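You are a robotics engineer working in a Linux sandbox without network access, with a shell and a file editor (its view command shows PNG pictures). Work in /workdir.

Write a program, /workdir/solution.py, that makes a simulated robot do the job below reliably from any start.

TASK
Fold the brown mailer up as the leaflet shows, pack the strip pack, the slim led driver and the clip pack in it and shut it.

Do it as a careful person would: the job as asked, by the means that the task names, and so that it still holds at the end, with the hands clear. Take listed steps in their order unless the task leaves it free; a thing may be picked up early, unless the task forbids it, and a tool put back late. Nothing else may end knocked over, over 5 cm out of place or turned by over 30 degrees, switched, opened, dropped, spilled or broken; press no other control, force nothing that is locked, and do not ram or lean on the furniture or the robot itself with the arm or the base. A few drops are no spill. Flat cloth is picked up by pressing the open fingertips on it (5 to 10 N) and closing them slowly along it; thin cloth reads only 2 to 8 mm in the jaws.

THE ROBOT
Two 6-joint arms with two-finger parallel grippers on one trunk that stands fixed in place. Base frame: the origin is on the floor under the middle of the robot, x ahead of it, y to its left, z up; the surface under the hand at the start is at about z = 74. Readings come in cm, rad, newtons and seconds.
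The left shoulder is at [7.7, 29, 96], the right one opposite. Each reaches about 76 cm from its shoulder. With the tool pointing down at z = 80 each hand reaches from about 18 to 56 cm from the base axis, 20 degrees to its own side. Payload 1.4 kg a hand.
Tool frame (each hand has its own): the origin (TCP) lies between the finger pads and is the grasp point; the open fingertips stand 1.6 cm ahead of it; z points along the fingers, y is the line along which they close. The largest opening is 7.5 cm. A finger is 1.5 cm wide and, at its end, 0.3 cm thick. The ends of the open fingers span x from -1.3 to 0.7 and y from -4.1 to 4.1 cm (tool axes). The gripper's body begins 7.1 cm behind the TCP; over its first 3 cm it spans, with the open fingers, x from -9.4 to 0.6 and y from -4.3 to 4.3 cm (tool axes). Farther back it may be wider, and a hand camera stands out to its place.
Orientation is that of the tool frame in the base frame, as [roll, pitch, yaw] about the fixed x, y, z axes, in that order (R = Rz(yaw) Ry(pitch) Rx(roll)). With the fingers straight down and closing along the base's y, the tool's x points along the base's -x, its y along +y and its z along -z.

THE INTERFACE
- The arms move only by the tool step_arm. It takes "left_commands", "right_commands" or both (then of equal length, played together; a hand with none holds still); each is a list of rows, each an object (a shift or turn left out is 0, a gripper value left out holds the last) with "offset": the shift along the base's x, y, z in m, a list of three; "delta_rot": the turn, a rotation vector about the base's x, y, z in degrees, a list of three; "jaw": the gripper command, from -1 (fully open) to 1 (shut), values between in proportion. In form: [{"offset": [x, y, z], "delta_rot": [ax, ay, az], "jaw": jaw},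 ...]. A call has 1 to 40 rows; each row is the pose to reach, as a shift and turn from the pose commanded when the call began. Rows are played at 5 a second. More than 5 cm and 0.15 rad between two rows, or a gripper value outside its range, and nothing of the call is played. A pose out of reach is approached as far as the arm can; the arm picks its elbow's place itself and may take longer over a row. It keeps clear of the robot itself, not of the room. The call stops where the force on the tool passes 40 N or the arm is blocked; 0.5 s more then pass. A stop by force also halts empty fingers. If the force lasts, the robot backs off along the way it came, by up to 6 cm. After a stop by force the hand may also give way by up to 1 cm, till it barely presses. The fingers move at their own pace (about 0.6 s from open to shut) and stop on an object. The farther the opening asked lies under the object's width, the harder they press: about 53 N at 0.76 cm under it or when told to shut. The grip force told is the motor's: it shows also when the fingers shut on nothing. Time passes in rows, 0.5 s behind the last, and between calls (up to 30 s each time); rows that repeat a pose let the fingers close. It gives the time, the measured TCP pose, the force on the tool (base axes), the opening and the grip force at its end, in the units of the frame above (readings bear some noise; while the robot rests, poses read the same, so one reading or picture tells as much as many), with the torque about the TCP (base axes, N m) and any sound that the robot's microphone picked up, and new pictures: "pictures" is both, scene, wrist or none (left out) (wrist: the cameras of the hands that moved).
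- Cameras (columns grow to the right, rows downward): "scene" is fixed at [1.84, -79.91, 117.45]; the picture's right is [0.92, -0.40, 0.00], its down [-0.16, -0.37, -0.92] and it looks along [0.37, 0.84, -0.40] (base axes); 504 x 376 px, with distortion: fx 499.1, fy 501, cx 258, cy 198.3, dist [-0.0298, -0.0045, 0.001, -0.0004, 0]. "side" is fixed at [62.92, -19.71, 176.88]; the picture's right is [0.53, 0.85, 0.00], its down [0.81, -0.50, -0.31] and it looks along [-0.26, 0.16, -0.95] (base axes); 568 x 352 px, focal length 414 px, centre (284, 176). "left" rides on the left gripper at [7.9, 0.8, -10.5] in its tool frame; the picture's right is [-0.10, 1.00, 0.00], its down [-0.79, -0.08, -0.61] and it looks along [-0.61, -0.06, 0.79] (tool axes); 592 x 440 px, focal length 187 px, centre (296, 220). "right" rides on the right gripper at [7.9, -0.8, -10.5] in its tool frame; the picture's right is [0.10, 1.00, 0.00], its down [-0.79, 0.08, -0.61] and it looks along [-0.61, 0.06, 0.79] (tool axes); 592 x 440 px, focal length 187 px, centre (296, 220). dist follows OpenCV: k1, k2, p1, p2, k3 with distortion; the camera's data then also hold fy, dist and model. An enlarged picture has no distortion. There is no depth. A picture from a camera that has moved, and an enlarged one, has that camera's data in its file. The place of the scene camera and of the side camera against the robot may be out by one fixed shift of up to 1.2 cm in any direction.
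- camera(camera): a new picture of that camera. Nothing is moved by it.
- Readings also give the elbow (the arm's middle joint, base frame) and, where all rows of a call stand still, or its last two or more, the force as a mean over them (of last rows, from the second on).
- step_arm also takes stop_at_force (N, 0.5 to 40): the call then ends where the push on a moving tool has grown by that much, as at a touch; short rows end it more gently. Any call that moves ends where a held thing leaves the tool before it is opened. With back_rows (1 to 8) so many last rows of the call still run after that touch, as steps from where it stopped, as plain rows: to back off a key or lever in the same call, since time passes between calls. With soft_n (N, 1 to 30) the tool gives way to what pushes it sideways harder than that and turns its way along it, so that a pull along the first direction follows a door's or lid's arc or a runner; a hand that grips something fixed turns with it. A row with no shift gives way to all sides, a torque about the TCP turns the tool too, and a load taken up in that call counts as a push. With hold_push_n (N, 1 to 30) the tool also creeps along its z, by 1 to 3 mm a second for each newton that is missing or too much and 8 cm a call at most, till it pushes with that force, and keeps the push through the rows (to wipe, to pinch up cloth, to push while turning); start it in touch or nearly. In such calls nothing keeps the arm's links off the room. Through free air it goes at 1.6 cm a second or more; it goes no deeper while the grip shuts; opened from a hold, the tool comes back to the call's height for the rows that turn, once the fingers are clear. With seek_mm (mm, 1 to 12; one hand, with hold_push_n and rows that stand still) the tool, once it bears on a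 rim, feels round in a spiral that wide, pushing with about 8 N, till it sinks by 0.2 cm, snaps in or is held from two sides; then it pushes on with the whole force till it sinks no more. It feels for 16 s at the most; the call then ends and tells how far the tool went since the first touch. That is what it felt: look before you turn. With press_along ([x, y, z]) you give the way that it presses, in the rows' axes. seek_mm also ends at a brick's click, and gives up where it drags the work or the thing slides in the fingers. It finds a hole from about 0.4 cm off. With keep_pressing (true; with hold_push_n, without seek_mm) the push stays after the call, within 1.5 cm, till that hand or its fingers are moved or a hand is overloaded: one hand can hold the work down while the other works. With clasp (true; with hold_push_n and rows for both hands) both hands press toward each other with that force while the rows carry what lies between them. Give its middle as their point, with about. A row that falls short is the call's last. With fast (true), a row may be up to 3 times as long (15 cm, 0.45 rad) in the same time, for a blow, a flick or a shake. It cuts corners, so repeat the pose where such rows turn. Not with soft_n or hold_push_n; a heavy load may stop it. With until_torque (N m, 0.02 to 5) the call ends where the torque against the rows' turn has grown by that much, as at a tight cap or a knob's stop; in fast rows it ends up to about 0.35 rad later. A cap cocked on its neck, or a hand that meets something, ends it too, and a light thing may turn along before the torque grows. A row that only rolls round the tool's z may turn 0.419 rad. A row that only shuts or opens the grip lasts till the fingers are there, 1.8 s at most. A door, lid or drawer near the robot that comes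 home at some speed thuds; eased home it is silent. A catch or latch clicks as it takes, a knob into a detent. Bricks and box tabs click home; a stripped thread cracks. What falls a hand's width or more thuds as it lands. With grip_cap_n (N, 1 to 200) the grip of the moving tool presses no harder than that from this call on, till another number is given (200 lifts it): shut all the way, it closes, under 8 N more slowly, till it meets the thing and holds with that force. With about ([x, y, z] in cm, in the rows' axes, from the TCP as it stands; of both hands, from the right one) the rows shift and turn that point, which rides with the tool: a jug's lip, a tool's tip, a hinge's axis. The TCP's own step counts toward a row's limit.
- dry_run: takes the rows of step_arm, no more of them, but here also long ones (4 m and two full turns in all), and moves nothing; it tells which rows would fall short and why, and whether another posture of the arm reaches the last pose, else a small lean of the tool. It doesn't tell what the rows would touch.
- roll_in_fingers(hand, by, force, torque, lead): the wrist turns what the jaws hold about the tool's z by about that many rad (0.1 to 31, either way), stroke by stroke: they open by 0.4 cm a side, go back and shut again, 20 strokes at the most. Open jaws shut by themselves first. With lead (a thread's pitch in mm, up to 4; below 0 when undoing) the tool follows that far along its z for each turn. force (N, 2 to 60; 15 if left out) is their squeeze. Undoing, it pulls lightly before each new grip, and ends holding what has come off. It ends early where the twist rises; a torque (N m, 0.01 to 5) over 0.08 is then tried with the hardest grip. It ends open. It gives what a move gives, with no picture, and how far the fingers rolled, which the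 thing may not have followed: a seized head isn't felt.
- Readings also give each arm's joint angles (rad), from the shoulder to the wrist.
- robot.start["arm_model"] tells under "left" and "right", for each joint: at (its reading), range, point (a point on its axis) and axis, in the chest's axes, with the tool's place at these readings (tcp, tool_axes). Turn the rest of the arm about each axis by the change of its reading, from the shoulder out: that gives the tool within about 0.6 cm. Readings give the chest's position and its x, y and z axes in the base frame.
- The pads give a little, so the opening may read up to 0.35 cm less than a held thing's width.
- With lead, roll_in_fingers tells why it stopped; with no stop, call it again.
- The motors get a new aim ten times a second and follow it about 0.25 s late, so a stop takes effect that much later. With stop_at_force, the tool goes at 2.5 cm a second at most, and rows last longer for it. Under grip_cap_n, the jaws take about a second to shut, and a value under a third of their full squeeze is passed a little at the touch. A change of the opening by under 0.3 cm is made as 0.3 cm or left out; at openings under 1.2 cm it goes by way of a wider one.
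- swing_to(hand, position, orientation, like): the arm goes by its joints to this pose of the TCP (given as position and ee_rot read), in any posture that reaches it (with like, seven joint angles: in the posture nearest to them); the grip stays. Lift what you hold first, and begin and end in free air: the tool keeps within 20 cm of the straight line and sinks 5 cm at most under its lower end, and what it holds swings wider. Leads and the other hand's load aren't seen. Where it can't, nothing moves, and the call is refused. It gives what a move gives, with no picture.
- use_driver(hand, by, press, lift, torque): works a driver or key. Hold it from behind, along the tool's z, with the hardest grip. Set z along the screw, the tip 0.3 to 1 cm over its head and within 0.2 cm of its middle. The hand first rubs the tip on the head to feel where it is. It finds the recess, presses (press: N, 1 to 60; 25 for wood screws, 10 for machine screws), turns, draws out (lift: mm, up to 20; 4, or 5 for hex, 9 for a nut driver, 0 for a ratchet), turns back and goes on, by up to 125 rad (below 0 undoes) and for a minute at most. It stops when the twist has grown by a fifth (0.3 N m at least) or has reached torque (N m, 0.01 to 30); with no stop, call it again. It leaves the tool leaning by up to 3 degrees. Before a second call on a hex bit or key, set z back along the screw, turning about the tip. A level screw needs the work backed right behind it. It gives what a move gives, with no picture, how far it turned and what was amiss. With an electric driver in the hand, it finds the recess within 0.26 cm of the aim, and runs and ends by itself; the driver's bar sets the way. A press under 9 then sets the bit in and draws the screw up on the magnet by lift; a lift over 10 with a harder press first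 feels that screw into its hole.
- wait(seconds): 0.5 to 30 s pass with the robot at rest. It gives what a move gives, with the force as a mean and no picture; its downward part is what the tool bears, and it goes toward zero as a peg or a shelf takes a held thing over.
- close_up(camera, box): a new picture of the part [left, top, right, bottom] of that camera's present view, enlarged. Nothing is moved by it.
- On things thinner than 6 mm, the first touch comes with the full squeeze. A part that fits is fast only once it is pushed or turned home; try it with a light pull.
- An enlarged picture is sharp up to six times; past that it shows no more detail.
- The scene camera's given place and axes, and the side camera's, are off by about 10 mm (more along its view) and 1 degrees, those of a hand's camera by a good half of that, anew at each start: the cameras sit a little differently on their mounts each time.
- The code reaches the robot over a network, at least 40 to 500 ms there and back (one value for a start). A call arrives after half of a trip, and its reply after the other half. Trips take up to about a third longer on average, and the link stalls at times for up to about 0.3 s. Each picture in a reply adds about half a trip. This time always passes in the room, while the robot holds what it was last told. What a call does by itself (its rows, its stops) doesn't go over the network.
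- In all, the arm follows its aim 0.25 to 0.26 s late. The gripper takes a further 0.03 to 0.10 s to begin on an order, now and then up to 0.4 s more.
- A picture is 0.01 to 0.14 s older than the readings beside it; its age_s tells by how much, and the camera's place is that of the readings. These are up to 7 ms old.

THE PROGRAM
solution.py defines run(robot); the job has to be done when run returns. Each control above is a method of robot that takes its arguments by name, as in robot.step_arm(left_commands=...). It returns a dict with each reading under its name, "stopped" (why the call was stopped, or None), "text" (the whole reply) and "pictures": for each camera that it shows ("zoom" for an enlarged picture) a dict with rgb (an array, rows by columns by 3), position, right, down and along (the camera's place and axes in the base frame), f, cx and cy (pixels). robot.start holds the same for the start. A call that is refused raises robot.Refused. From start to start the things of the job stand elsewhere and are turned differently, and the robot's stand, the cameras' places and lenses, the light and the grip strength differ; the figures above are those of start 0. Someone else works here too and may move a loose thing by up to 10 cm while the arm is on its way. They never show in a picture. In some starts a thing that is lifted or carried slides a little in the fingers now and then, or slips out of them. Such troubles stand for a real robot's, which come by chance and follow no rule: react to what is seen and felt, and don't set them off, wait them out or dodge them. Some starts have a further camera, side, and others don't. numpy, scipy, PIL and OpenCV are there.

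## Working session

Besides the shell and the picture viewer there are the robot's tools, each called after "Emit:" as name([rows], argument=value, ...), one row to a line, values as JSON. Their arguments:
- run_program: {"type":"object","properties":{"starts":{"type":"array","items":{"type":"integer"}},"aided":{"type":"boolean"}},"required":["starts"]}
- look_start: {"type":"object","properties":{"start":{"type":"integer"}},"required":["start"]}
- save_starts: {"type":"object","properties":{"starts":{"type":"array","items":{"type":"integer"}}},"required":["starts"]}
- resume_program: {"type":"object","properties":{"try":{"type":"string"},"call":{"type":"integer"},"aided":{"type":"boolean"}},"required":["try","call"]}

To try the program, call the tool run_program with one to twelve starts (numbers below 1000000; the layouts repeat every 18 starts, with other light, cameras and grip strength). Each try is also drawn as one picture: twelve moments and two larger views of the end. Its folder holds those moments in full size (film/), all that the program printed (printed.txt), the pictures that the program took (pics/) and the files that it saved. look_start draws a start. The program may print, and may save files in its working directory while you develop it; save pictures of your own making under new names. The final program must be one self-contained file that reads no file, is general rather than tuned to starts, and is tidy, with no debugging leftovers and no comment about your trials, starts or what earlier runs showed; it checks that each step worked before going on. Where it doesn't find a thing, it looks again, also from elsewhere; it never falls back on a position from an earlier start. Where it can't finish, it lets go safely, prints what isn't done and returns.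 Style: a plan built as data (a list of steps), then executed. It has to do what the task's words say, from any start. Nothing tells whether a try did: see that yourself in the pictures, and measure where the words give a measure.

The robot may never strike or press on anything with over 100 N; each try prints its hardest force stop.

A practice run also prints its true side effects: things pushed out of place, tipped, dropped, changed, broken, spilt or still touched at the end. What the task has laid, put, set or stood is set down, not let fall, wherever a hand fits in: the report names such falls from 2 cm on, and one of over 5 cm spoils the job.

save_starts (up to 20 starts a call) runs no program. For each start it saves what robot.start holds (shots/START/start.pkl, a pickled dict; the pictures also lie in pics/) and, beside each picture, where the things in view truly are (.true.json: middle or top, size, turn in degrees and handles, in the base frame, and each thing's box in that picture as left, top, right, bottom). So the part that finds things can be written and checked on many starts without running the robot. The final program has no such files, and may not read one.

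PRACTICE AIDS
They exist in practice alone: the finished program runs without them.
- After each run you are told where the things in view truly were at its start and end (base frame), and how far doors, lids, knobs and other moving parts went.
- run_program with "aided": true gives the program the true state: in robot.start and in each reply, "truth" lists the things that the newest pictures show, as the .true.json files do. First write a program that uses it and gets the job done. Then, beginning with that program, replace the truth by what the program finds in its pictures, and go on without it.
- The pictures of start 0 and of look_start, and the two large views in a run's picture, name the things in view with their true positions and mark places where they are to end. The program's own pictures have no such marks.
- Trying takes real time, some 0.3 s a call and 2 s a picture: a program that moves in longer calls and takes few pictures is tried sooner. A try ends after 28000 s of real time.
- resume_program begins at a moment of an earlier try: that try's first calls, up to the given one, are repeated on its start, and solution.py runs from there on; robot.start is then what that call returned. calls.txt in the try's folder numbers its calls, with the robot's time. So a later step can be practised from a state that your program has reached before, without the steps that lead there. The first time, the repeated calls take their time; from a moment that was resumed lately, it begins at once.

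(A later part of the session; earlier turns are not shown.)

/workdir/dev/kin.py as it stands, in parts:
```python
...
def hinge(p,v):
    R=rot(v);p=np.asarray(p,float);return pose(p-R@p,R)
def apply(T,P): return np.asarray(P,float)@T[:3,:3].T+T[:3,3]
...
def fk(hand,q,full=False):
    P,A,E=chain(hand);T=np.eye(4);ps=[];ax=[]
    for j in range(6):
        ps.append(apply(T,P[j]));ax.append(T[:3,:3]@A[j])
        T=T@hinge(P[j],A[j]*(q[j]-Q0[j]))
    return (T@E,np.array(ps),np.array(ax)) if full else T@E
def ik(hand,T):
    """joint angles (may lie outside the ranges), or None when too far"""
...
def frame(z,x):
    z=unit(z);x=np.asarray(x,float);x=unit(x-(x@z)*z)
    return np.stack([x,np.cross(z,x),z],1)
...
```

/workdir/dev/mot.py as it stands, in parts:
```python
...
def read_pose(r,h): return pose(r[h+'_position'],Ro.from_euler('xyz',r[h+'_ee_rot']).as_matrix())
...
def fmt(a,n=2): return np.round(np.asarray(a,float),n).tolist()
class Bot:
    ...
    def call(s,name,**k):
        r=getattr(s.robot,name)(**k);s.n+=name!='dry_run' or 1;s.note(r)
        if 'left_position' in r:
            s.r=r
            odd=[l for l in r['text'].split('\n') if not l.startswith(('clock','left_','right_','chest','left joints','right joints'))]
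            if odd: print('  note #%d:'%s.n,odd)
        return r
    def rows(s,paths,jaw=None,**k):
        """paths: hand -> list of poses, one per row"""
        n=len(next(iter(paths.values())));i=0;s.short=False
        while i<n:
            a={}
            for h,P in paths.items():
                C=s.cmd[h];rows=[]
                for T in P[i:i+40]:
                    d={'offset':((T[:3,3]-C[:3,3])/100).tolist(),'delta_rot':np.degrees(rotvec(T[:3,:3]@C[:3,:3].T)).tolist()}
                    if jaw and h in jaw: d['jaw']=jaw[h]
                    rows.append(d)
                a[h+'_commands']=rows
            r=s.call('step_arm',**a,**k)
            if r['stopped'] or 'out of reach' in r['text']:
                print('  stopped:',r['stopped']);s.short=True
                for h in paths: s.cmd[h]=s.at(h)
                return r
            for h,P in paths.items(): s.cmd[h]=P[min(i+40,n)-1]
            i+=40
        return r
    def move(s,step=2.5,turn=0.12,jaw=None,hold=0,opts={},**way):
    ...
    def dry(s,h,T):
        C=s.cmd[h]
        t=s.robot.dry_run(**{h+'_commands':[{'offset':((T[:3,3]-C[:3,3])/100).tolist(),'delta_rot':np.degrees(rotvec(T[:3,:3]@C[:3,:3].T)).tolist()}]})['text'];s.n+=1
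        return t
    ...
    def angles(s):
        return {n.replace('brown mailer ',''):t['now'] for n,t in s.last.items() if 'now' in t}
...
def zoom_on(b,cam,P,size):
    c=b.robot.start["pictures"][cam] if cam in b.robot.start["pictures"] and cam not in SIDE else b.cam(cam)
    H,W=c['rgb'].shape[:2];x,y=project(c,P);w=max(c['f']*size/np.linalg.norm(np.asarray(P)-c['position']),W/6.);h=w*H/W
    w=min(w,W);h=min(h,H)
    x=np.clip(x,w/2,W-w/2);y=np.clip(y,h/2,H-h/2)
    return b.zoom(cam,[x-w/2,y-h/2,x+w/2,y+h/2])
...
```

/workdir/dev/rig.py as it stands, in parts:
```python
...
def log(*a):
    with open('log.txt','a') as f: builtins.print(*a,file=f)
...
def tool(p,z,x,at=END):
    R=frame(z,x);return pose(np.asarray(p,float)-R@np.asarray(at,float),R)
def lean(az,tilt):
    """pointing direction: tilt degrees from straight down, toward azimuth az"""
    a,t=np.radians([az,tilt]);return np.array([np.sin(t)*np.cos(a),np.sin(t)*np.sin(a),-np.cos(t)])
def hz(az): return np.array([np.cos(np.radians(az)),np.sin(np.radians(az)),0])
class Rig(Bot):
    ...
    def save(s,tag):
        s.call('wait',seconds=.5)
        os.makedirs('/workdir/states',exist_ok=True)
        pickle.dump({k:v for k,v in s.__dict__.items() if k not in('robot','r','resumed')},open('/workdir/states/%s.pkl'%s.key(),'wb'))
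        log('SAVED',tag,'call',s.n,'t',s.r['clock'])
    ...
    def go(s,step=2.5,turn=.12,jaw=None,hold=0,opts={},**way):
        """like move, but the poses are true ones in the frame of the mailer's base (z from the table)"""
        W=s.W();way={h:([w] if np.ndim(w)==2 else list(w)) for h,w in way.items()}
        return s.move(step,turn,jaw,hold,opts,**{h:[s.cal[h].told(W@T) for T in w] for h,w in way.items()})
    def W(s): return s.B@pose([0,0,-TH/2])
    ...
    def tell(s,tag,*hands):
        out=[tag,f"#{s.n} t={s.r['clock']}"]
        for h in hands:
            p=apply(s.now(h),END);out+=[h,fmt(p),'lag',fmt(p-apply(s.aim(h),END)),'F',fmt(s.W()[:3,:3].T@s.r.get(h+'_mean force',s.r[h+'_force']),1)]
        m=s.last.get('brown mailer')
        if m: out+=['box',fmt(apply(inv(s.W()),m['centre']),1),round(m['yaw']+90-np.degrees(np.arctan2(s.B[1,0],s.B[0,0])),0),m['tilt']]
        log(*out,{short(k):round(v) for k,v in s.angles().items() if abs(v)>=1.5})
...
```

```bash
cd /workdir; ./L
```

```text
/workdir/runs/014_start2/
state off by [0.0, 0.02, 0.02, 0.0, 0.01, 0.02, 0.01]
resumed /workdir/states/30.2_36.46_13.0_80.14_36.38_-6.84_80.1.pkl
hold #11 t=34.0 right [-2.04, -8.08, -0.15] lag [-0.04, -0.08, 0.85] F [0.5, -5.1, 17.0] box [-0.0, 0.0, 0.1] -0.0 0 {}
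1.46
table #12 t=35.8 left [-9.1, 15.85, 0.8] lag [-0.1, 0.14, 0.12] F [-0.9, 1.8, 5.4] box [-0.0, 0.0, 0.1] -0.0 0 {}
push #13 t=38.1 left [-9.06, 14.27, 0.75] lag [-0.06, 0.45, 0.08] F [-0.5, 9.7, 9.3] box [-0.0, 0.0, 0.1] -0.0 0 {}
lift 10 #14 t=39.8 left [-9.03, 14.3, 0.99] lag [-0.03, 0.56, -0.55] F [2.1, 5.4, -2.1] box [-0.0, 0.0, 0.1] -0.0 0 {'Lfe': 2}
lift 20 #15 t=41.6 left [-9.04, 14.2, 1.76] lag [-0.04, 0.67, -0.59] F [0.9, 6.3, -1.6] box [-0.0, 0.0, 0.1] -0.0 0 {'Lfe': 10}
lift 30 #16 t=43.3 left [-9.05, 14.0, 2.34] lag [-0.05, 0.83, -0.78] F [0.4, 8.0, -0.6] box [-0.0, 0.0, 0.1] -0.0 0 {'Lfe': 16}
lift 40 #17 t=45.1 left [-9.09, 13.71, 2.98] lag [-0.09, 1.02, -0.82] F [-0.1, 9.5, 1.3] box [-0.0, 0.0, 0.1] -0.0 0 {'Lfe': 23}
lift 50 #18 t=46.8 left [-9.17, 13.3, 3.58] lag [-0.17, 1.2, -0.81] F [0.3, 13.2, 3.9] box [-0.0, 0.0, 0.1] 1.0 0 {'Lfe': 31}
lift 60 #19 t=48.5 left [-9.41, 12.61, 4.19] lag [-0.41, 1.2, -0.69] F [1.6, 14.7, 8.4] box [-0.1, -0.1, 0.1] 1.0 0 {'Lfe': 39}
behind #20 t=49.9 left [-9.68, 12.08, 4.18] lag [-0.68, 1.13, -0.36] F [-1.9, 16.9, 13.2] box [-0.3, -0.4, 0.1] 3.0 0 {'Lfe': 40}
at 70 #21 t=52.6 left [-9.82, 11.83, 4.29] lag [-0.82, 1.15, -0.38] F [-1.5, 18.8, 12.9] box [-0.3, -0.5, 0.1] 3.0 0 {'Lfe': 41}
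let go #22 t=55.7 left [-9.64, 13.5, 1.6] lag [-0.64, 0.31, -0.09] F [-2.1, 0.1, 1.8] box [-0.3, -0.5, 0.1] 3.0 0 {'Lfe': 9}
3 s #23 t=59.5 box [-0.3, -0.5, 0.1] 3.0 0 {'Lfe': 9}
13 s #24 t=66.2 box [-0.3, -0.5, 0.1] 3.0 0 {'Lfe': 9}
at 90 #25 t=70.7 left [-9.0, 9.5, 4.68] lag [0.0, 0.27, -0.33] F [2.2, 2.6, -1.7] box [-0.3, -0.5, 0.1] 3.0 0 {'Lfe': 72}
let go #26 t=74.7 left [-9.11, 13.14, 1.84] lag [-0.11, -0.06, 0.15] F [-2.8, -0.7, 2.2] box [-0.3, -0.5, 0.1] 3.0 0 {'Lfe': 27}
3 s #27 t=78.4 box [-0.3, -0.5, 0.1] 3.0 0 {'Lfe': 27}
13 s #28 t=85.1 box [-0.3, -0.5, 0.1] 3.0 0 {'Lfe': 27}
at 120 #29 t=90.1 left [-9.08, 7.16, 4.24] lag [-0.08, 0.16, -0.13] F [0.2, 1.5, -1.8] box [-0.3, -0.5, 0.1] 3.0 0 {'Lfe': 103}
let go #30 t=95.2 left [-9.03, 13.0, 1.88] lag [-0.03, -0.2, 0.19] F [-1.5, -2.4, 1.5] box [-0.3, -0.4, 0.1] 3.0 0 {'Lfe': 29}
3 s #31 t=98.9 box [-0.3, -0.4, 0.1] 3.0 0 {'Lfe': 29}
13 s #32 t=105.7 box [-0.4, -0.4, 0.1] 3.0 0 {'Lfe': 28}
at 150 #33 t=111.8 left [-9.01, 5.16, 2.67] lag [-0.01, -0.01, 0.12] F [-2.6, 1.6, 3.2] box [-0.4, -0.4, 0.1] 3.0 0 {'Lfe': 138}
let go #34 t=118.2 left [-9.07, 12.96, 1.96] lag [-0.07, -0.24, 0.27] F [-1.5, -1.5, 1.6] box [-0.4, -0.4, 0.1] 3.0 0 {'Lfe': 30}
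3 s #35 t=121.9 box [-0.4, -0.4, 0.1] 3.0 0 {'Lfe': 30}
13 s #36 t=128.6 box [-0.4, -0.4, 0.1] 3.0 0 {'Lfe': 30}
at 170 #37 t=135.8 left [-8.99, 4.53, 1.39] lag [0.01, -0.75, 0.37] F [-0.2, -1.7, 7.1] box [-0.4, -0.4, 0.1] 3.0 0 {'Lfe': 161}
let go #38 t=142.9 left [-9.01, 13.07, 1.94] lag [-0.01, -0.13, 0.26] F [-2.4, -1.4, 2.4] box [-0.4, -0.3, 0.1] 3.0 0 {'Lfe': 30}
3 s #39 t=146.6 box [-0.4, -0.3, 0.1] 3.0 0 {'Lfe': 30}
13 s #40 t=153.4 box [-0.4, -0.3, 0.1] 3.0 0 {'Lfe': 30}
SAVED ear call 41 t 154.6
```

```bash
cd /workdir; cat > solution.py <<'E'
import sys;sys.path.insert(0,'/workdir/dev')
from rig import *
def run(robot):
    b=Rig(robot)
    zoom_on(b,'scene',apply(b.W(),[-9,13,2]),14)
    def F(v,z,u=-9,t=50): return tool([u,v,z],lean(-90,t),hz(180))
    def A(th,r,t=50,off=0):
        a=np.radians(th);return F(8.65+r*np.cos(a)+off*np.sin(a),.135+r*np.sin(a)-off*np.cos(a),t=t)
    def ear(): return b.angles().get('left front ear')
    b.go(left=F(17,4));b.tell('away','left')
    b.go(left=F(17,.5),jaw={'left':1},hold=3);b.tell('away','left')
    P=lambda t:A(t,4.3,off=.3,t=np.interp(t,[0,90,150],[50,50,0]))
    for top in (60,90,120,150,175):
        e=ear()
        if e<10: break
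        e=max(e-8,8)
        b.go(left=[A(e,7,off=.3)]+[P(t) for t in np.linspace(e,top,12)],step=1.5,hold=2);b.tell('at %d'%top,'left')
        b.go(left=[P(t) for t in np.linspace(top,10,12)]+[F(17,1)],step=1.5,hold=0);b.tell('let go','left')
        b.call('wait',seconds=6);b.tell('6 s')
E
```

```text
(no output)
```

Emit:
resume_program(try="014_start2", call=41, aided=true)

```text
start 2: the program ran to its end; ended at 238 s after 19 calls; force stops 0; side effects: mailer is still touched; picture: runs/015_start2/film.png
truly, at the start (base frame, cm): brown mailer middle [36.3, 6.1, 74.1], turned -97.0 degrees; strip pack middle [26.1, -25.4, 74.8], turned -113.0 degrees; brown mailer inside top [36.7, 6.0, 74.3], turned -97.0 degrees; slim led driver middle [41.6, 39.9, 74.9], turned -89.0 degrees; clip pack middle [58.9, 34.8, 74.8], turned 174.0 degrees; brown mailer right front ear middle [25.9, -4.9, 74.1], turned to -0.0 degrees (shut 90.0, open 0.0); blue plug middle [26.3, 65.8, 74.7], turned -90.0 degrees; brown mailer right outer wall middle [34.8, -7.0, 74.1], turned to -0.0 degrees (shut 90.0, open 0.0); brown mailer right wall top middle [34.4, -10.7, 74.1], turned to 0.0 degrees (shut 90.0, open 0.0); brown mailer right inner wall middle [33.9, -14.3, 74.1], turned to 0.0 degrees (shut 90.0, open 0.0); brown mailer front wall middle [27.2, 7.1, 74.1], turned to 0.0 degrees (shut 90.0, open 0.0); blue test lead middle [40.7, 65.7, 74.3]; brown mailer right back ear middle [44.0, -7.0, 74.1], turned to 0.0 degrees (shut 90.0, open 0.0); brown mailer back wall middle [45.5, 5.0, 74.1], turned to -0.0 degrees (shut 90.0, open 0.0); brown mailer left front ear middle [28.7, 19.2, 74.1], turned to -0.0 degrees (shut 90.0, open 0.0); brown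 mailer right lid wing middle [53.3, -7.2, 74.1], turned to 0.0 degrees (shut 90.0, open 0.0)
truly, at the end (base frame, cm): brown mailer middle [35.9, 5.9, 74.1], turned -94.0 degrees; strip pack middle [26.1, -25.4, 74.8], turned -113.0 degrees; brown mailer inside top [36.3, 5.9, 74.3], turned -94.0 degrees; slim led driver middle [41.6, 39.9, 74.9], turned -89.0 degrees; clip pack middle [58.9, 34.8, 74.8], turned 174.0 degrees; brown mailer right outer wall middle [34.9, -7.2, 74.2], turned to 0.1 degrees (shut 90.0, open 0.0); brown mailer left wall top middle [37.2, 22.8, 74.2], turned to -0.0 degrees (shut 90.0, open 0.0); brown mailer left inner wall middle [37.5, 26.4, 74.2], turned to -0.0 degrees (shut 90.0, open 0.0); brown mailer right front ear middle [25.9, -5.4, 74.2], turned to 0.1 degrees (shut 90.0, open 0.0); brown mailer right wall top middle [34.6, -10.9, 74.2], turned to -0.0 degrees (shut 90.0, open 0.0); brown mailer left front ear middle [27.5, 16.1, 76.8], turned to 90.7 degrees (shut 90.0, open 0.0); brown mailer left outer wall middle [36.9, 19.1, 74.2], turned to -0.0 degrees (shut 90.0, open 0.0); brown mailer front wall middle [26.7, 6.7, 74.2], turned to 0.0 degrees (shut 90.0, open 0.0); brown mailer right back ear middle [44.0, -6.9, 74.2], turned to 0.0 degrees (shut 90.0, open 0.0); brown mailer right inner wall middle [34.3, -14.5, 74.2], turned to -0.0 degrees (shut 90.0, open 0.0); brown mailer back wall middle [45.1, 5.2, 74.2], turned to 0.0 degrees (shut 90.0, open 0.0)
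truly, parts that move: brown mailer right front ear turns from 90 (shut) to 0 (open) degrees: -0 at the start, -0 to 0.2 on the way, 0.1 at the end; brown mailer right outer wall turns from 90 (shut) to 0 (open) degrees: -0 at the start, -0 to 0.2 on the way, 0.1 at the end; brown mailer right wall top turns from 90 (shut) to 0 (open) degrees: 0 at the start, 0 to 0 on the way, -0 at the end; brown mailer right inner wall turns from 90 (shut) to 0 (open) degrees: 0 at the start, 0 to 0 on the way, -0 at the end; brown mailer front wall turns from 90 (shut) to 0 (open) degrees: 0 at the start, 0 to 0.1 on the way, 0 at the end; brown mailer right back ear turns from 90 (shut) to 0 (open) degrees: 0 at the start, 0 to 0 on the way, 0 at the end; brown mailer back wall turns from 90 (shut) to 0 (open) degrees: -0 at the start, -0 to -0 on the way, 0 at the end; brown mailer left front ear turns from 90 (shut) to 0 (open) degrees: -0 at the start, -0 to 170.5 on the way, 90.7 at the end
```

```bash
cd /workdir; ./L
```

```text
/workdir/runs/015_start2/
state off by [0.0, 0.03, 0.03, 0.01, -0.01, 0.01, 0.03]
resumed /workdir/states/154.6_28.97_21.4_77.05_33.0_-0.93_75.99.pkl
away #44 t=156.4 left [-8.99, 17.01, 3.9] lag [0.01, 0.01, -0.1] F [0.9, 0.0, -2.3] box [-0.4, -0.3, 0.1] 3.0 0 {'Lfe': 53}
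away #45 t=158.2 left [-8.97, 16.95, 0.58] lag [0.03, -0.05, 0.08] F [-2.0, -0.8, 1.5] box [-0.4, -0.3, 0.1] 3.0 0 {'Lfe': 53}
at 60 #46 t=162.7 left [-9.14, 11.16, 3.6] lag [-0.14, 0.1, -0.11] F [1.6, 1.9, -1.6] box [-0.4, -0.3, 0.1] 3.0 0 {'Lfe': 60}
let go #47 t=166.4 left [-8.87, 16.93, 1.08] lag [0.13, -0.07, 0.08] F [-1.0, -1.8, 2.1] box [-0.4, -0.3, 0.1] 3.0 0 {'Lfe': 60}
6 s #48 t=173.2 box [-0.4, -0.3, 0.1] 3.0 0 {'Lfe': 60}
at 90 #49 t=177.7 left [-9.09, 9.14, 4.22] lag [-0.09, 0.19, -0.21] F [1.6, 1.8, -2.2] box [-0.4, -0.3, 0.1] 3.0 0 {'Lfe': 89}
let go #50 t=181.5 left [-8.9, 16.95, 1.04] lag [0.1, -0.05, 0.04] F [-1.7, -1.9, 1.3] box [-0.4, -0.3, 0.1] 3.0 0 {'Lfe': 72}
6 s #51 t=188.2 box [-0.4, -0.3, 0.1] 3.0 0 {'Lfe': 72}
at 120 #52 t=192.9 left [-9.02, 6.81, 3.97] lag [-0.02, 0.05, -0.04] F [1.3, 0.4, -1.8] box [-0.4, -0.2, 0.1] 3.0 0 {'Lfe': 121}
let go #53 t=197.3 left [-8.88, 16.91, 1.0] lag [0.12, -0.09, 0.0] F [-0.8, -1.7, 1.8] box [-0.4, -0.2, 0.1] 3.0 0 {'Lfe': 72}
6 s #54 t=204.0 box [-0.4, -0.2, 0.1] 3.0 0 {'Lfe': 72}
at 150 #55 t=208.7 left [-8.98, 5.22, 2.6] lag [0.02, 0.14, 0.05] F [-2.2, 1.4, 1.0] box [-0.4, -0.2, 0.1] 3.0 0 {'Lfe': 148}
let go #56 t=213.5 left [-8.86, 16.99, 1.04] lag [0.14, -0.01, 0.04] F [-0.7, -1.6, 0.9] box [-0.4, -0.2, 0.1] 3.0 0 {'Lfe': 77}
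6 s #57 t=220.2 box [-0.4, -0.2, 0.1] 3.0 0 {'Lfe': 77}
at 175 #58 t=226.2 left [-8.99, 4.54, 0.97] lag [0.01, 0.15, 0.16] F [0.1, 1.2, 2.1] box [-0.4, -0.2, 0.1] 3.0 0 {'Lfe': 170}
let go #59 t=230.7 left [-8.83, 16.91, 1.04] lag [0.17, -0.09, 0.04] F [-0.9, -2.2, 1.6] box [-0.4, -0.2, 0.1] 3.0 0 {'Lfe': 91}
6 s #60 t=237.4 box [-0.4, -0.2, 0.1] 3.0 0 {'Lfe': 91}
```

```bash
cd /workdir
python3 - <<'E'
s=open('/workdir/dev/mot.py').read()
s=s.replace("""            for h,P in paths.items(): s.cmd[h]=P[min(i+40,n)-1]
""","""            for h,P in paths.items(): s.cmd[h]=P[min(i+40,n)-1]
            with open('trace.pkl','ab') as f: pickle.dump((s.n,dict(s.cmd),{k:v for k,v in r.items() if k not in('pictures','text')}),f)
""")
open('/workdir/dev/mot.py','w').write(s)
E
cat > solution.py <<'E'
import sys;sys.path.insert(0,'/workdir/dev')
from rig import *
def run(robot):
    b=Rig(robot)
    H=lambda z:tool([0,-6,z],lean(80,8),hz(180))
    w=1.5
    def F(v,z,u=9,t=50):
        R=frame(lean(-90,t),hz(180));s=-np.sign(R[2,1])
        return tool([u,v,z],lean(-90,t),hz(180),at=[.08,s*(w/2),1.6])
    def A(th,r,t=50,off=0):
        a=np.radians(th);return F(9.49+r*np.cos(a)+off*np.sin(a),.135+r*np.sin(a)-off*np.cos(a),t=t)
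    def ear(): return b.angles().get('left back ear')
    b.go(left=F(17,6),right=H(4),jaw={'left':1-2*w/7.5,'right':1})
    b.go(right=H(-1),hold=1);b.tell('hold','right');log(b.r['left_width'])
    b.go(left=[F(16.2,1),F(16.2,.1)],hold=1);b.tell('table','left')
    b.go(left=F(14.4,.1),step=.3,hold=1);b.tell('push','left')
    last=0
    for th,pre,t in ((5,.65,50),(10,.65,50),(15,.6,50),(20,.5,50),(30,.4,50),(40,.3,45),(50,.3,40),(60,.25,30),(70,.25,20),(80,.25,10)):
        b.go(left=A(th,5.56-pre,t=t),step=.3,hold=1);b.tell('lift %d'%th,'left');log(ear())
    b.go(left=A(75,7,t=20));b.tell('off','left')
    b.save('ear')
    # self-collision map
    for tilt in (0,20,40):
      for xaz in (180,90,-90):
        for y in (5,20):
            lo,hi=10,45
            for k in range(5):
                x=(lo+hi)/2;T=tool([x,y,74.3],lean(0,tilt),hz(xaz));t=b.dry('left',T)
                if 'every row' in t: hi=x
                else: lo=x;why=t
            log('limit',tilt,xaz,y,round(hi,1),why[:150].replace('\n',' '))
E
```

```text
(no output)
```

Emit:
resume_program(try="007_start2", call=9, aided=true)

```text
start 2: the program ran to its end; ended at 78 s after 106 calls; force stops 0; side effects: mailer is still touched; picture: runs/016_start2/film.png
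truly, at the start (base frame, cm): brown mailer middle [36.3, 6.1, 74.1], turned -97.0 degrees; strip pack middle [26.1, -25.4, 74.8], turned -113.0 degrees; brown mailer inside top [36.7, 6.0, 74.3], turned -97.0 degrees; slim led driver middle [41.6, 39.9, 74.9], turned -89.0 degrees; clip pack middle [58.9, 34.8, 74.8], turned 174.0 degrees; brown mailer right front ear middle [25.9, -4.9, 74.1], turned to -0.0 degrees (shut 90.0, open 0.0); blue plug middle [26.3, 65.8, 74.7], turned -90.0 degrees; brown mailer right outer wall middle [34.8, -7.0, 74.1], turned to -0.0 degrees (shut 90.0, open 0.0); brown mailer right wall top middle [34.4, -10.7, 74.1], turned to 0.0 degrees (shut 90.0, open 0.0); brown mailer right inner wall middle [33.9, -14.3, 74.1], turned to 0.0 degrees (shut 90.0, open 0.0); brown mailer front wall middle [27.2, 7.1, 74.1], turned to 0.0 degrees (shut 90.0, open 0.0); blue test lead middle [40.7, 65.7, 74.3]; brown mailer right back ear middle [44.0, -7.0, 74.1], turned to 0.0 degrees (shut 90.0, open 0.0); brown mailer back wall middle [45.5, 5.0, 74.1], turned to -0.0 degrees (shut 90.0, open 0.0); brown mailer left front ear middle [28.7, 19.2, 74.1], turned to -0.0 degrees (shut 90.0, open 0.0); brown mailer right lid wing middle [53.3, -7.2, 74.1], turned to 0.0 degrees (shut 90.0, open 0.0)
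truly, at the end (base frame, cm): brown mailer middle [36.3, 6.1, 74.1], turned -97.0 degrees; strip pack middle [26.1, -25.4, 74.8], turned -113.0 degrees; brown mailer inside top [36.7, 6.1, 74.3], turned -97.0 degrees; slim led driver middle [41.6, 39.9, 74.9], turned -89.0 degrees; clip pack middle [58.9, 34.8, 74.8], turned 174.0 degrees; brown mailer right outer wall middle [34.8, -7.0, 74.1], turned to 0.0 degrees (shut 90.0, open 0.0); brown mailer left back ear middle [46.8, 17.1, 74.5], turned to 7.7 degrees (shut 90.0, open 0.0); brown mailer right wall top middle [34.3, -10.7, 74.2], turned to -0.0 degrees (shut 90.0, open 0.0); brown mailer right back ear middle [43.9, -7.0, 74.2], turned to 0.0 degrees (shut 90.0, open 0.0); brown mailer right front ear middle [25.8, -4.9, 74.2], turned to 0.0 degrees (shut 90.0, open 0.0); brown mailer back wall middle [45.5, 5.0, 74.1], turned to 0.0 degrees (shut 90.0, open 0.0); brown mailer front wall middle [27.1, 7.2, 74.1], turned to 0.0 degrees (shut 90.0, open 0.0); brown mailer left outer wall middle [37.9, 19.2, 74.1], turned to -0.0 degrees (shut 90.0, open 0.0); brown mailer left lid wing middle [55.9, 15.1, 74.2], turned to -0.0 degrees (shut 90.0, open 0.0); brown mailer left wall top middle [38.3, 22.9, 74.2], turned to -0.0 degrees (shut 90.0, open 0.0); brown mailer right inner wall middle [33.9, -14.3, 74.2], turned to -0.0 degrees (shut 90.0, open 0.0)
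truly, parts that move: brown mailer right front ear turns from 90 (shut) to 0 (open) degrees: -0 at the start, -0 to -0 on the way, 0 at the end; brown mailer right outer wall turns from 90 (shut) to 0 (open) degrees: -0 at the start, -0 to -0 on the way, 0 at the end; brown mailer right wall top turns from 90 (shut) to 0 (open) degrees: 0 at the start, 0 to 0 on the way, -0 at the end; brown mailer right inner wall turns from 90 (shut) to 0 (open) degrees: 0 at the start, 0 to 0 on the way, -0 at the end; brown mailer front wall turns from 90 (shut) to 0 (open) degrees: 0 at the start, 0 to 0 on the way, 0 at the end; brown mailer right back ear turns from 90 (shut) to 0 (open) degrees: 0 at the start, 0 to 0 on the way, 0 at the end; brown mailer back wall turns from 90 (shut) to 0 (open) degrees: -0 at the start, -0 to -0 on the way, 0 at the end; brown mailer left front ear turns from 90 (shut) to 0 (open) degrees: -0 at the start, -0 to -0 on the way, -0 at the end
```

```bash
cd /workdir; ./L 220
```

```text
/workdir/runs/016_start2/
state off by [0.0, 0.02, 0.02, 0.0, 0.01, 0.02, 0.01]
resumed /workdir/states/30.2_36.46_13.0_80.14_36.38_-6.84_80.1.pkl
hold #11 t=34.0 right [-0.04, -6.11, -0.15] lag [-0.04, -0.11, 0.85] F [-0.7, -5.1, 15.6] box [-0.0, 0.0, 0.1] -0.0 0 {}
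1.46
table #12 t=35.8 left [8.94, 15.86, 0.86] lag [-0.06, 0.14, 0.19] F [-3.6, -0.8, 2.7] box [-0.0, 0.0, 0.1] -0.0 0 {}
push #13 t=38.1 left [8.97, 14.28, 0.82] lag [-0.03, 0.36, 0.15] F [3.2, 5.8, 4.3] box [-0.0, 0.0, 0.1] -0.0 0 {}
lift 5 #14 t=39.4 left [9.01, 14.26, 0.91] lag [0.01, 0.36, -0.23] F [3.0, 6.0, -0.3] box [-0.0, 0.0, 0.1] -0.0 0 {}
-0.0
lift 10 #15 t=40.8 left [8.97, 14.26, 1.13] lag [-0.03, 0.42, -0.44] F [3.3, 4.6, -2.2] box [-0.0, 0.0, 0.1] -0.0 0 {'Lbe': 2}
1.7
lift 15 #16 t=42.1 left [8.99, 14.24, 1.52] lag [-0.01, 0.44, -0.48] F [3.9, 4.4, -1.8] box [-0.0, 0.0, 0.1] -0.0 0 {'Lbe': 6}
5.7
lift 20 #17 t=43.4 left [8.98, 14.17, 1.96] lag [-0.02, 0.41, -0.48] F [3.9, 3.7, -1.7] box [-0.0, 0.0, 0.1] -0.0 0 {'Lbe': 10}
10.4
lift 30 #18 t=45.2 left [9.0, 13.94, 2.81] lag [-0.0, 0.47, -0.48] F [3.4, 4.0, -2.6] box [-0.0, 0.0, 0.1] -0.0 0 {'Lbe': 19}
19.4
lift 40 #19 t=46.9 left [8.96, 13.25, 3.73] lag [-0.04, 0.26, -0.32] F [4.1, 1.8, -1.6] box [-0.0, 0.0, 0.1] -0.0 0 {'Lbe': 8}
7.7
lift 50 #20 t=48.6 left [8.95, 12.32, 4.48] lag [-0.05, 0.02, -0.17] F [0.9, 1.1, -1.7] box [-0.0, 0.0, 0.1] -0.0 0 {'Lbe': 8}
7.7
lift 60 #21 t=50.6 left [8.94, 11.5, 4.96] lag [-0.06, 0.0, -0.15] F [1.3, 0.3, -2.2] box [-0.0, 0.0, 0.1] -0.0 0 {'Lbe': 8}
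7.7
lift 70 #22 t=52.5 left [8.91, 10.63, 5.23] lag [-0.09, 0.02, -0.15] F [0.5, 1.0, -0.5] box [-0.0, 0.0, 0.1] -0.0 0 {'Lbe': 8}
7.7
lift 80 #23 t=54.4 left [9.15, 9.67, 5.63] lag [0.15, -0.0, 0.13] F [2.1, -0.8, 1.6] box [-0.0, 0.0, 0.1] -0.0 0 {'Lbe': 8}
7.7
off #24 t=55.6 left [8.97, 10.71, 6.94] lag [-0.03, 0.11, -0.21] F [4.3, -0.6, -1.0] box [-0.0, 0.0, 0.1] -0.0 0 {'Lbe': 8}
SAVED ear call 25 t 56.8
limit 0 180 5 45 left hand would fall short: row 1 (row 1: the arm would meet the other arm; short by 0.8 cm and 0.017 rad; no clear posture reaches the last pose from
limit 0 180 20 19.8 left hand would fall short: row 1 (row 1: the arm would meet the robot's body; short by 0.6 cm and 0.0 rad; no clear posture reaches the last pose fro
limit 0 90 5 45 left hand would fall short: row 1 (row 1: the arm would meet the other arm; short by 4.5 cm and 0.524 rad; no clear posture reaches the last pose from
limit 0 90 20 20.9 left hand would fall short: row 1 (row 1: the arm would meet the robot's body; short by 0.6 cm and 0.035 rad; no clear posture reaches the last pose f
limit 0 -90 5 45 left hand would fall short: row 1 (row 1: the arm would meet the other arm; short by 4.3 cm and 0.541 rad; no clear posture reaches the last pose from
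limit 0 -90 20 20.9 left hand would fall short: row 1 (row 1: the arm would meet the robot's body; short by 1.1 cm and 0.07 rad; no clear posture reaches the last pose fr
limit 20 180 5 45 left hand would fall short: row 1 (row 1: the arm would meet the other arm; short by 2.9 cm and 0.105 rad; no clear posture reaches the last pose from
limit 20 180 20 30.8 left hand would fall short: row 1 (row 1: the arm would meet the robot's body; short by 1.1 cm and 0.035 rad; no clear posture reaches the last pose f
limit 20 90 5 45 left hand would fall short: row 1 (row 1: the arm would meet the other arm; short by 6.1 cm and 0.716 rad; no clear posture reaches the last pose from
limit 20 90 20 24.2 left hand would fall short: row 1 (row 1: the arm would meet the robot's body; short by 0.6 cm and 0.035 rad; no clear posture reaches the last pose f
limit 20 -90 5 45 left hand would fall short: row 1 (row 1: the arm would meet the other arm; short by 3.0 cm and 0.384 rad; no clear posture reaches the last pose from
limit 20 -90 20 24.2 left hand would fall short: row 1 (row 1: the arm would meet the robot's body; short by 0.8 cm and 0.052 rad; no clear posture reaches the last pose f
limit 40 180 5 45 left hand would fall short: row 1 (row 1: the arm would meet the other arm; short by 4.0 cm and 0.244 rad; no clear posture reaches the last pose from
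limit 40 180 20 33.0 left hand would fall short: row 1 (row 1: the arm would meet the robot's body; short by 1.2 cm and 0.052 rad; no clear posture reaches the last pose f
limit 40 90 5 45 left hand would fall short: row 1 (row 1: the arm would meet the other arm; short by 7.2 cm and 0.925 rad; no clear posture reaches the last pose from
limit 40 90 20 29.7 left hand would fall short: row 1 (row 1: the arm would meet the robot's body; short by 0.5 cm and 0.035 rad; no clear posture reaches the last pose f
limit 40 -90 5 45 left hand would fall short: row 1 (row 1: joint 6 at its end (1 is at the shoulder); short by 0.4 cm and 0.035 rad; no clear posture reaches the last 
limit 40 -90 20 31.9 left hand would fall short: row 1 (row 1: joint 3 at its end (1 is at the shoulder); short by 0.4 cm and 0.035 rad; no clear posture reaches the last 
```

```bash
cd /workdir; cat > tmp/stiff.py <<'E'
import sys;sys.path.insert(0,'/workdir/dev')
from mot import *
import glob
def load(d):
    out=[]
    with open(d+'/trace.pkl','rb') as f:
        while True:
            try: out.append(pickle.load(f))
            except EOFError: return out
if __name__=='__main__':
  for n,cmd,r in load(sys.argv[1]):
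    for h in sys.argv[2:]:
        T=read_pose(r,h);q=ik(h,T);dq=q-ik(h,cmd[h]);_,ps,ax=fk(h,q,True)
        F=np.array(r[h+'_force']);M=np.array(r[h+'_ft_torque'])
        tau=np.array([a@(np.cross((T[:3,3]-p)/100,F)+M) for p,a in zip(ps,ax)])
        print(n,h[0],fmt(dq*1000,0),fmt(tau))
E
python3 tmp/stiff.py runs/016_start2 left; python3 tmp/stiff.py runs/016_start2 right | head -3; python3 -c "import mujoco" 
```

```text
10 l [-3.0, -15.0, 20.0, -15.0, 8.0, 6.0] [1.41, 0.43, 1.61, 1.32, -0.13, 0.17]
11 l [-2.0, -13.0, 18.0, -13.0, 6.0, 5.0] [0.9, 0.55, 1.3, 0.96, -0.0, 0.12]
12 l [-2.0, -10.0, 7.0, 0.0, 6.0, -1.0] [0.51, -0.33, 0.71, 0.84, -0.14, 0.06]
13 l [-7.0, -7.0, 5.0, 2.0, 8.0, 4.0] [-2.52, -2.5, -1.93, -0.45, 0.15, -0.05]
14 l [-6.0, 2.0, 0.0, -4.0, 10.0, 4.0] [-2.62, -0.63, -1.14, -0.69, 0.58, -0.15]
15 l [-4.0, -1.0, 9.0, -15.0, 19.0, 0.0] [-2.12, 0.09, -0.89, -0.85, 0.63, -0.15]
16 l [-5.0, 1.0, 7.0, -14.0, 19.0, -0.0] [-2.01, -0.16, -1.12, -0.93, 0.54, -0.16]
17 l [-4.0, -2.0, 10.0, -17.0, 21.0, -1.0] [-1.74, -0.15, -1.08, -0.89, 0.44, -0.12]
18 l [-4.0, 1.0, 5.0, -12.0, 21.0, -6.0] [-1.83, 0.27, -0.82, -0.92, 0.64, -0.22]
19 l [-2.0, 3.0, 2.0, -4.0, 12.0, -6.0] [-0.96, -0.18, -1.13, -0.99, 0.36, -0.17]
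20 l [-3.0, 11.0, -8.0, 7.0, -9.0, -12.0] [-0.46, 0.46, -0.05, -0.33, 0.27, -0.16]
21 l [-2.0, 4.0, 2.0, -2.0, -5.0, -5.0] [-0.16, 0.64, -0.02, -0.4, 0.21, -0.12]
22 l [-3.0, 0.0, 8.0, -6.0, -8.0, -3.0] [-0.42, 0.11, -0.06, -0.14, 0.17, -0.08]
23 l [-2.0, -5.0, 3.0, -6.0, -5.0, -3.0] [0.12, -0.97, -1.02, -0.46, -0.15, 0.03]
24 l [-1.0, 5.0, -1.0, 0.0, 6.0, 5.0] [-0.17, -0.18, -1.13, -1.03, 0.08, 0.04]
10 r [-1.0, -2.0, 0.0, -1.0, 4.0, -4.0] [-0.02, 0.47, 1.27, 0.86, 0.06, -0.14]
11 r [-3.0, -16.0, -9.0, 33.0, -6.0, -5.0] [-1.08, -5.35, -1.63, 0.93, -0.23, -0.08]
12 r [-3.0, -16.0, -9.0, 33.0, -6.0, -5.0] [-1.3, -5.54, -1.94, 0.79, -0.13, -0.06]
```

```bash
cd /workdir; cat >> dev/rig.py <<'E'
def jawof(w): return 1-2*w/7.5
def lower(p,z,x,w):
    """pose that puts the leading edge of the lower finger at p"""
    s=-np.sign(frame(z,x)[2,1]);return tool(p,z,x,at=[.08,s*w/2,1.6])
def turned(T,p,axis,deg): return hinge(p,np.array(axis,float)*np.radians(deg))@T
E
cat > solution.py <<'E'
import sys;sys.path.insert(0,'/workdir/dev')
from rig import *
def run(robot):
    b=Rig(robot)
    H=lambda z:tool([3,-6,z],lean(80,8),hz(180))
    w=2.
    F=lambda v,z,t=25,u=9.5:lower([u,v,z],lean(-90,t),hz(180),w)
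    def A(th,r,t=25,off=0):
        a=np.radians(th);return F(9.49+r*np.cos(a)+off*np.sin(a),.135+r*np.sin(a)-off*np.cos(a),t=t)
    b.go(left=F(17,6),right=H(4),jaw={'left':jawof(w),'right':1})
    b.go(right=H(-1.1),hold=1);b.tell('hold','right')
    b.go(left=[F(16.,1),F(16.,-.1)],hold=1);b.tell('table','left')
    b.go(left=F(13.9,-.1),step=.4,hold=1);b.tell('push','left')
    for th,pre in ((10,1.1),(20,1.),(30,.85),(40,.7)):
        b.go(left=A(th,5.56-pre),step=.3,hold=0);b.tell('lift %d'%th,'left')
    b.go(left=A(30,7),step=.5);b.tell('off','left')
    b.go(left=[F(16,.3,40),A(3,4.6,40),A(20,4.3,40),A(40,4,30),A(60,4,20),A(80,4,10),A(90,4,0)],step=1);b.tell('up','left')
    b.save('ear')
E
```

```text
(no output)
```

Emit:
resume_program(try="007_start2", call=9, aided=true)

```text
start 2: the program ran to its end; ended at 50 s after 11 calls; force stops 0; side effects: mailer is still touched; picture: runs/017_start2/film.png
truly, at the start (base frame, cm): brown mailer middle [36.3, 6.1, 74.1], turned -97.0 degrees; strip pack middle [26.1, -25.4, 74.8], turned -113.0 degrees; brown mailer inside top [36.7, 6.0, 74.3], turned -97.0 degrees; slim led driver middle [41.6, 39.9, 74.9], turned -89.0 degrees; clip pack middle [58.9, 34.8, 74.8], turned 174.0 degrees; brown mailer right front ear middle [25.9, -4.9, 74.1], turned to -0.0 degrees (shut 90.0, open 0.0); blue plug middle [26.3, 65.8, 74.7], turned -90.0 degrees; brown mailer right outer wall middle [34.8, -7.0, 74.1], turned to -0.0 degrees (shut 90.0, open 0.0); brown mailer right wall top middle [34.4, -10.7, 74.1], turned to 0.0 degrees (shut 90.0, open 0.0); brown mailer right inner wall middle [33.9, -14.3, 74.1], turned to 0.0 degrees (shut 90.0, open 0.0); brown mailer front wall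 middle [27.2, 7.1, 74.1], turned to 0.0 degrees (shut 90.0, open 0.0); blue test lead middle [40.7, 65.7, 74.3]; brown mailer right back ear middle [44.0, -7.0, 74.1], turned to 0.0 degrees (shut 90.0, open 0.0); brown mailer back wall middle [45.5, 5.0, 74.1], turned to -0.0 degrees (shut 90.0, open 0.0); brown mailer left front ear middle [28.7, 19.2, 74.1], turned to -0.0 degrees (shut 90.0, open 0.0); brown mailer right lid wing middle [53.3, -7.2, 74.1], turned to 0.0 degrees (shut 90.0, open 0.0)
truly, at the end (base frame, cm): brown mailer middle [36.3, 6.1, 74.1], turned -97.0 degrees; strip pack middle [26.1, -25.4, 74.8], turned -113.0 degrees; brown mailer inside top [36.7, 6.0, 74.3], turned -97.0 degrees; slim led driver middle [41.6, 39.9, 74.9], turned -89.0 degrees; clip pack middle [58.9, 34.8, 74.8], turned 174.0 degrees; brown mailer left back ear middle [46.8, 17.1, 74.2], turned to 0.6 degrees (shut 90.0, open 0.0); brown mailer right outer wall middle [34.8, -7.0, 74.1], turned to 0.0 degrees (shut 90.0, open 0.0); brown mailer right back ear middle [44.0, -7.0, 74.2], turned to 0.0 degrees (shut 90.0, open 0.0); brown mailer back wall middle [45.5, 5.0, 74.1], turned to 0.0 degrees (shut 90.0, open 0.0); brown mailer left lid wing middle [55.9, 15.1, 74.2], turned to -0.0 degrees (shut 90.0, open 0.0); brown mailer right wall top middle [34.4, -10.7, 74.2], turned to -0.0 degrees (shut 90.0, open 0.0); brown mailer left outer wall middle [37.8, 19.2, 74.2], turned to 0.0 degrees (shut 90.0, open 0.0); brown mailer left wall top middle [38.3, 22.9, 74.2], turned to -0.0 degrees (shut 90.0, open 0.0); brown mailer right front ear middle [25.9, -4.9, 74.2], turned to 0.0 degrees (shut 90.0, open 0.0); brown mailer front wall middle [27.2, 7.2, 74.2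], turned to 0.0 degrees (shut 90.0, open 0.0); brown mailer lid middle [54.5, 4.0, 74.2], turned to -0.0 degrees (shut 90.0, open 0.0)
truly, parts that move: brown mailer right front ear turns from 90 (shut) to 0 (open) degrees: -0 at the start, -0 to -0 on the way, 0 at the end; brown mailer right outer wall turns from 90 (shut) to 0 (open) degrees: -0 at the start, -0 to -0 on the way, 0 at the end; brown mailer right wall top turns from 90 (shut) to 0 (open) degrees: 0 at the start, 0 to 0 on the way, -0 at the end; brown mailer right inner wall turns from 90 (shut) to 0 (open) degrees: 0 at the start, 0 to 0 on the way, 0 at the end; brown mailer front wall turns from 90 (shut) to 0 (open) degrees: 0 at the start, 0 to 0 on the way, 0 at the end; brown mailer right back ear turns from 90 (shut) to 0 (open) degrees: 0 at the start, 0 to 0 on the way, 0 at the end; brown mailer back wall turns from 90 (shut) to 0 (open) degrees: -0 at the start, -0 to -0 on the way, 0 at the end; brown mailer left front ear turns from 90 (shut) to 0 (open) degrees: -0 at the start, -0 to -0 on the way, -0 at the end
```

```bash
cd /workdir; ./L 220
```

```text
/workdir/runs/017_start2/
state off by [0.0, 0.02, 0.02, 0.0, 0.01, 0.02, 0.01]
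resumed /workdir/states/30.2_36.46_13.0_80.14_36.38_-6.84_80.1.pkl
hold #11 t=33.7 right [3.01, -6.08, -0.16] lag [0.01, -0.08, 0.94] F [-0.8, -4.6, 15.0] box [-0.0, 0.0, 0.1] -0.0 0 {}
table #12 t=35.4 left [9.48, 15.28, 0.57] lag [-0.02, 0.18, 0.25] F [0.4, 0.1, 0.6] box [-0.0, 0.0, 0.1] -0.0 0 {}
push #13 t=37.6 left [9.52, 13.78, 0.45] lag [0.02, 0.79, 0.13] F [2.3, 4.5, 6.4] box [-0.0, 0.0, 0.1] -0.0 0 {}
lift 10 #14 t=39.1 left [9.51, 13.82, 0.79] lag [0.01, 0.85, -0.54] F [-0.1, 3.6, -2.0] box [-0.0, 0.0, 0.1] -0.0 0 {'Lbe': 2}
lift 20 #15 t=40.5 left [9.49, 13.12, 1.87] lag [-0.01, 0.26, -0.24] F [4.1, 1.0, -1.6] box [-0.0, 0.0, 0.1] -0.0 0 {}
lift 30 #16 t=41.8 left [9.4, 12.92, 2.61] lag [-0.1, 0.25, -0.3] F [0.9, 0.4, -1.4] box [-0.0, 0.0, 0.1] -0.0 0 {}
lift 40 #17 t=43.1 left [9.48, 12.52, 3.39] lag [-0.02, 0.22, -0.3] F [1.8, 0.3, -1.6] box [-0.0, 0.0, 0.1] -0.0 0 {}
off #18 t=44.8 left [9.48, 14.8, 3.96] lag [-0.02, 0.15, -0.1] F [-1.5, -1.6, 1.2] box [-0.0, 0.0, 0.1] -0.0 0 {}
up #19 t=48.8 left [9.55, 9.52, 4.27] lag [0.05, 0.03, 0.14] F [-7.5, 1.3, 0.0] box [-0.0, 0.0, 0.1] -0.0 0 {}
SAVED ear call 20 t 50.0
```

```bash
cd /workdir; cat > solution.py <<'E'
import sys;sys.path.insert(0,'/workdir/dev')
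from rig import *
def run(robot):
    b=Rig(robot)
    H=lambda z:tool([6-1,-6,z],lean(80,8),hz(180))
    w=2.
    b.go(left=lower([9,17,6],lean(-90,30),hz(180),w),right=H(4),jaw={'left':jawof(w),'right':1})
    b.go(right=H(-1.4),hold=1);b.tell('hold','right')
    for t,pre,u,name in ((30,1.7,9.5,'left back ear'),):
        F=lambda v,z:lower([u,v,z],lean(-90,t),hz(180),w)
        b.go(left=[F(16.,1),F(16.,-.3)],hold=1);b.tell('table','left')
        b.go(left=F(15.05-pre,-.2),step=.4,hold=1);b.tell('push','left')
        for z in (.2,.5,.7,.9,1.1,1.3,1.5,1.8,2.2,2.6,3):
            b.go(left=F(15.05-pre-z*z/20,z),step=.1,hold=0);b.tell('lift %.1f'%z,'left');log('     ',b.angles().get(name))
        b.go(left=F(17,3),step=.5);b.tell('off','left')
    # friction of the finger on the card
    G=lambda v,z:tool([0,v,z],lean(-90,0),hz(180))
    b.go(left=[G(17,8),G(14,3)],jaw={'left':1},hold=2)
    b.go(left=G(14,-.3),hold=1);b.tell('press','left')
    for v in (13,12,11,10,9):
        b.go(left=G(v,-.3),step=.3);b.tell('drag','left')
E
```

```text
(no output)
```

Emit:
resume_program(try="007_start2", call=9, aided=true)

```text
start 2: the program ran to its end; ended at 69 s after 23 calls; force stops 0; side effects: mailer is still touched; mailer left side is still touched; picture: runs/018_start2/film.png
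truly, at the start (base frame, cm): brown mailer middle [36.3, 6.1, 74.1], turned -97.0 degrees; strip pack middle [26.1, -25.4, 74.8], turned -113.0 degrees; brown mailer inside top [36.7, 6.0, 74.3], turned -97.0 degrees; slim led driver middle [41.6, 39.9, 74.9], turned -89.0 degrees; clip pack middle [58.9, 34.8, 74.8], turned 174.0 degrees; brown mailer right front ear middle [25.9, -4.9, 74.1], turned to -0.0 degrees (shut 90.0, open 0.0); blue plug middle [26.3, 65.8, 74.7], turned -90.0 degrees; brown mailer right outer wall middle [34.8, -7.0, 74.1], turned to -0.0 degrees (shut 90.0, open 0.0); brown mailer right wall top middle [34.4, -10.7, 74.1], turned to 0.0 degrees (shut 90.0, open 0.0); brown mailer right inner wall middle [33.9, -14.3, 74.1], turned to 0.0 degrees (shut 90.0, open 0.0); brown mailer front wall middle [27.2, 7.1, 74.1], turned to 0.0 degrees (shut 90.0, open 0.0); blue test lead middle [40.7, 65.7, 74.3]; brown mailer right back ear middle [44.0, -7.0, 74.1], turned to 0.0 degrees (shut 90.0, open 0.0); brown mailer back wall middle [45.5, 5.0, 74.1], turned to -0.0 degrees (shut 90.0, open 0.0); brown mailer left front ear middle [28.7, 19.2, 74.1], turned to -0.0 degrees (shut 90.0, open 0.0); brown mailer right lid wing middle [53.3, -7.2, 74.1], turned to 0.0 degrees (shut 90.0, open 0.0)
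truly, at the end (base frame, cm): brown mailer middle [36.3, 6.1, 74.1], turned -97.0 degrees; strip pack middle [26.1, -25.4, 74.8], turned -113.0 degrees; brown mailer inside top [36.7, 6.1, 74.3], turned -97.0 degrees; slim led driver middle [41.6, 39.9, 74.9], turned -89.0 degrees; clip pack middle [58.9, 34.8, 74.8], turned 174.0 degrees; brown mailer left outer wall middle [37.8, 19.2, 74.1], turned to -0.0 degrees (shut 90.0, open 0.0); brown mailer left wall top middle [38.3, 22.9, 74.2], turned to 0.3 degrees (shut 90.0, open 0.0); brown mailer right back ear middle [43.9, -7.0, 74.2], turned to 0.0 degrees (shut 90.0, open 0.0); brown mailer back wall middle [45.5, 5.0, 74.1], turned to 0.0 degrees (shut 90.0, open 0.0); brown mailer right outer wall middle [34.8, -7.0, 74.2], turned to 0.0 degrees (shut 90.0, open 0.0); brown mailer left front ear middle [28.7, 19.2, 74.2], turned to -0.0 degrees (shut 90.0, open 0.0); brown mailer left back ear middle [46.8, 17.1, 74.2], turned to 0.9 degrees (shut 90.0, open 0.0); brown mailer left inner wall middle [38.7, 26.5, 74.2], turned to 0.0 degrees (shut 90.0, open 0.0); brown mailer right wall top middle [34.3, -10.7, 74.2], turned to -0.0 degrees (shut 90.0, open 0.0); brown mailer right lid wing middle [53.3, -7.2, 74.2], turned to 0.0 degrees (shut 90.0, open 0.0); brown mailer front wall middle [27.1, 7.2, 74.2], turned to -0.0 degrees (shut 90.0, open 0.0)
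truly, parts that move: brown mailer right front ear turns from 90 (shut) to 0 (open) degrees: -0 at the start, -0 to -0 on the way, -0 at the end; brown mailer right outer wall turns from 90 (shut) to 0 (open) degrees: -0 at the start, -0 to -0 on the way, 0 at the end; brown mailer right wall top turns from 90 (shut) to 0 (open) degrees: 0 at the start, 0 to 0 on the way, -0 at the end; brown mailer right inner wall turns from 90 (shut) to 0 (open) degrees: 0 at the start, 0 to 0 on the way, 0 at the end; brown mailer front wall turns from 90 (shut) to 0 (open) degrees: 0 at the start, 0 to 0 on the way, -0 at the end; brown mailer right back ear turns from 90 (shut) to 0 (open) degrees: 0 at the start, 0 to 0 on the way, 0 at the end; brown mailer back wall turns from 90 (shut) to 0 (open) degrees: -0 at the start, -0 to -0 on the way, 0 at the end; brown mailer left front ear turns from 90 (shut) to 0 (open) degrees: -0 at the start, -0 to -0 on the way, -0 at the end
```

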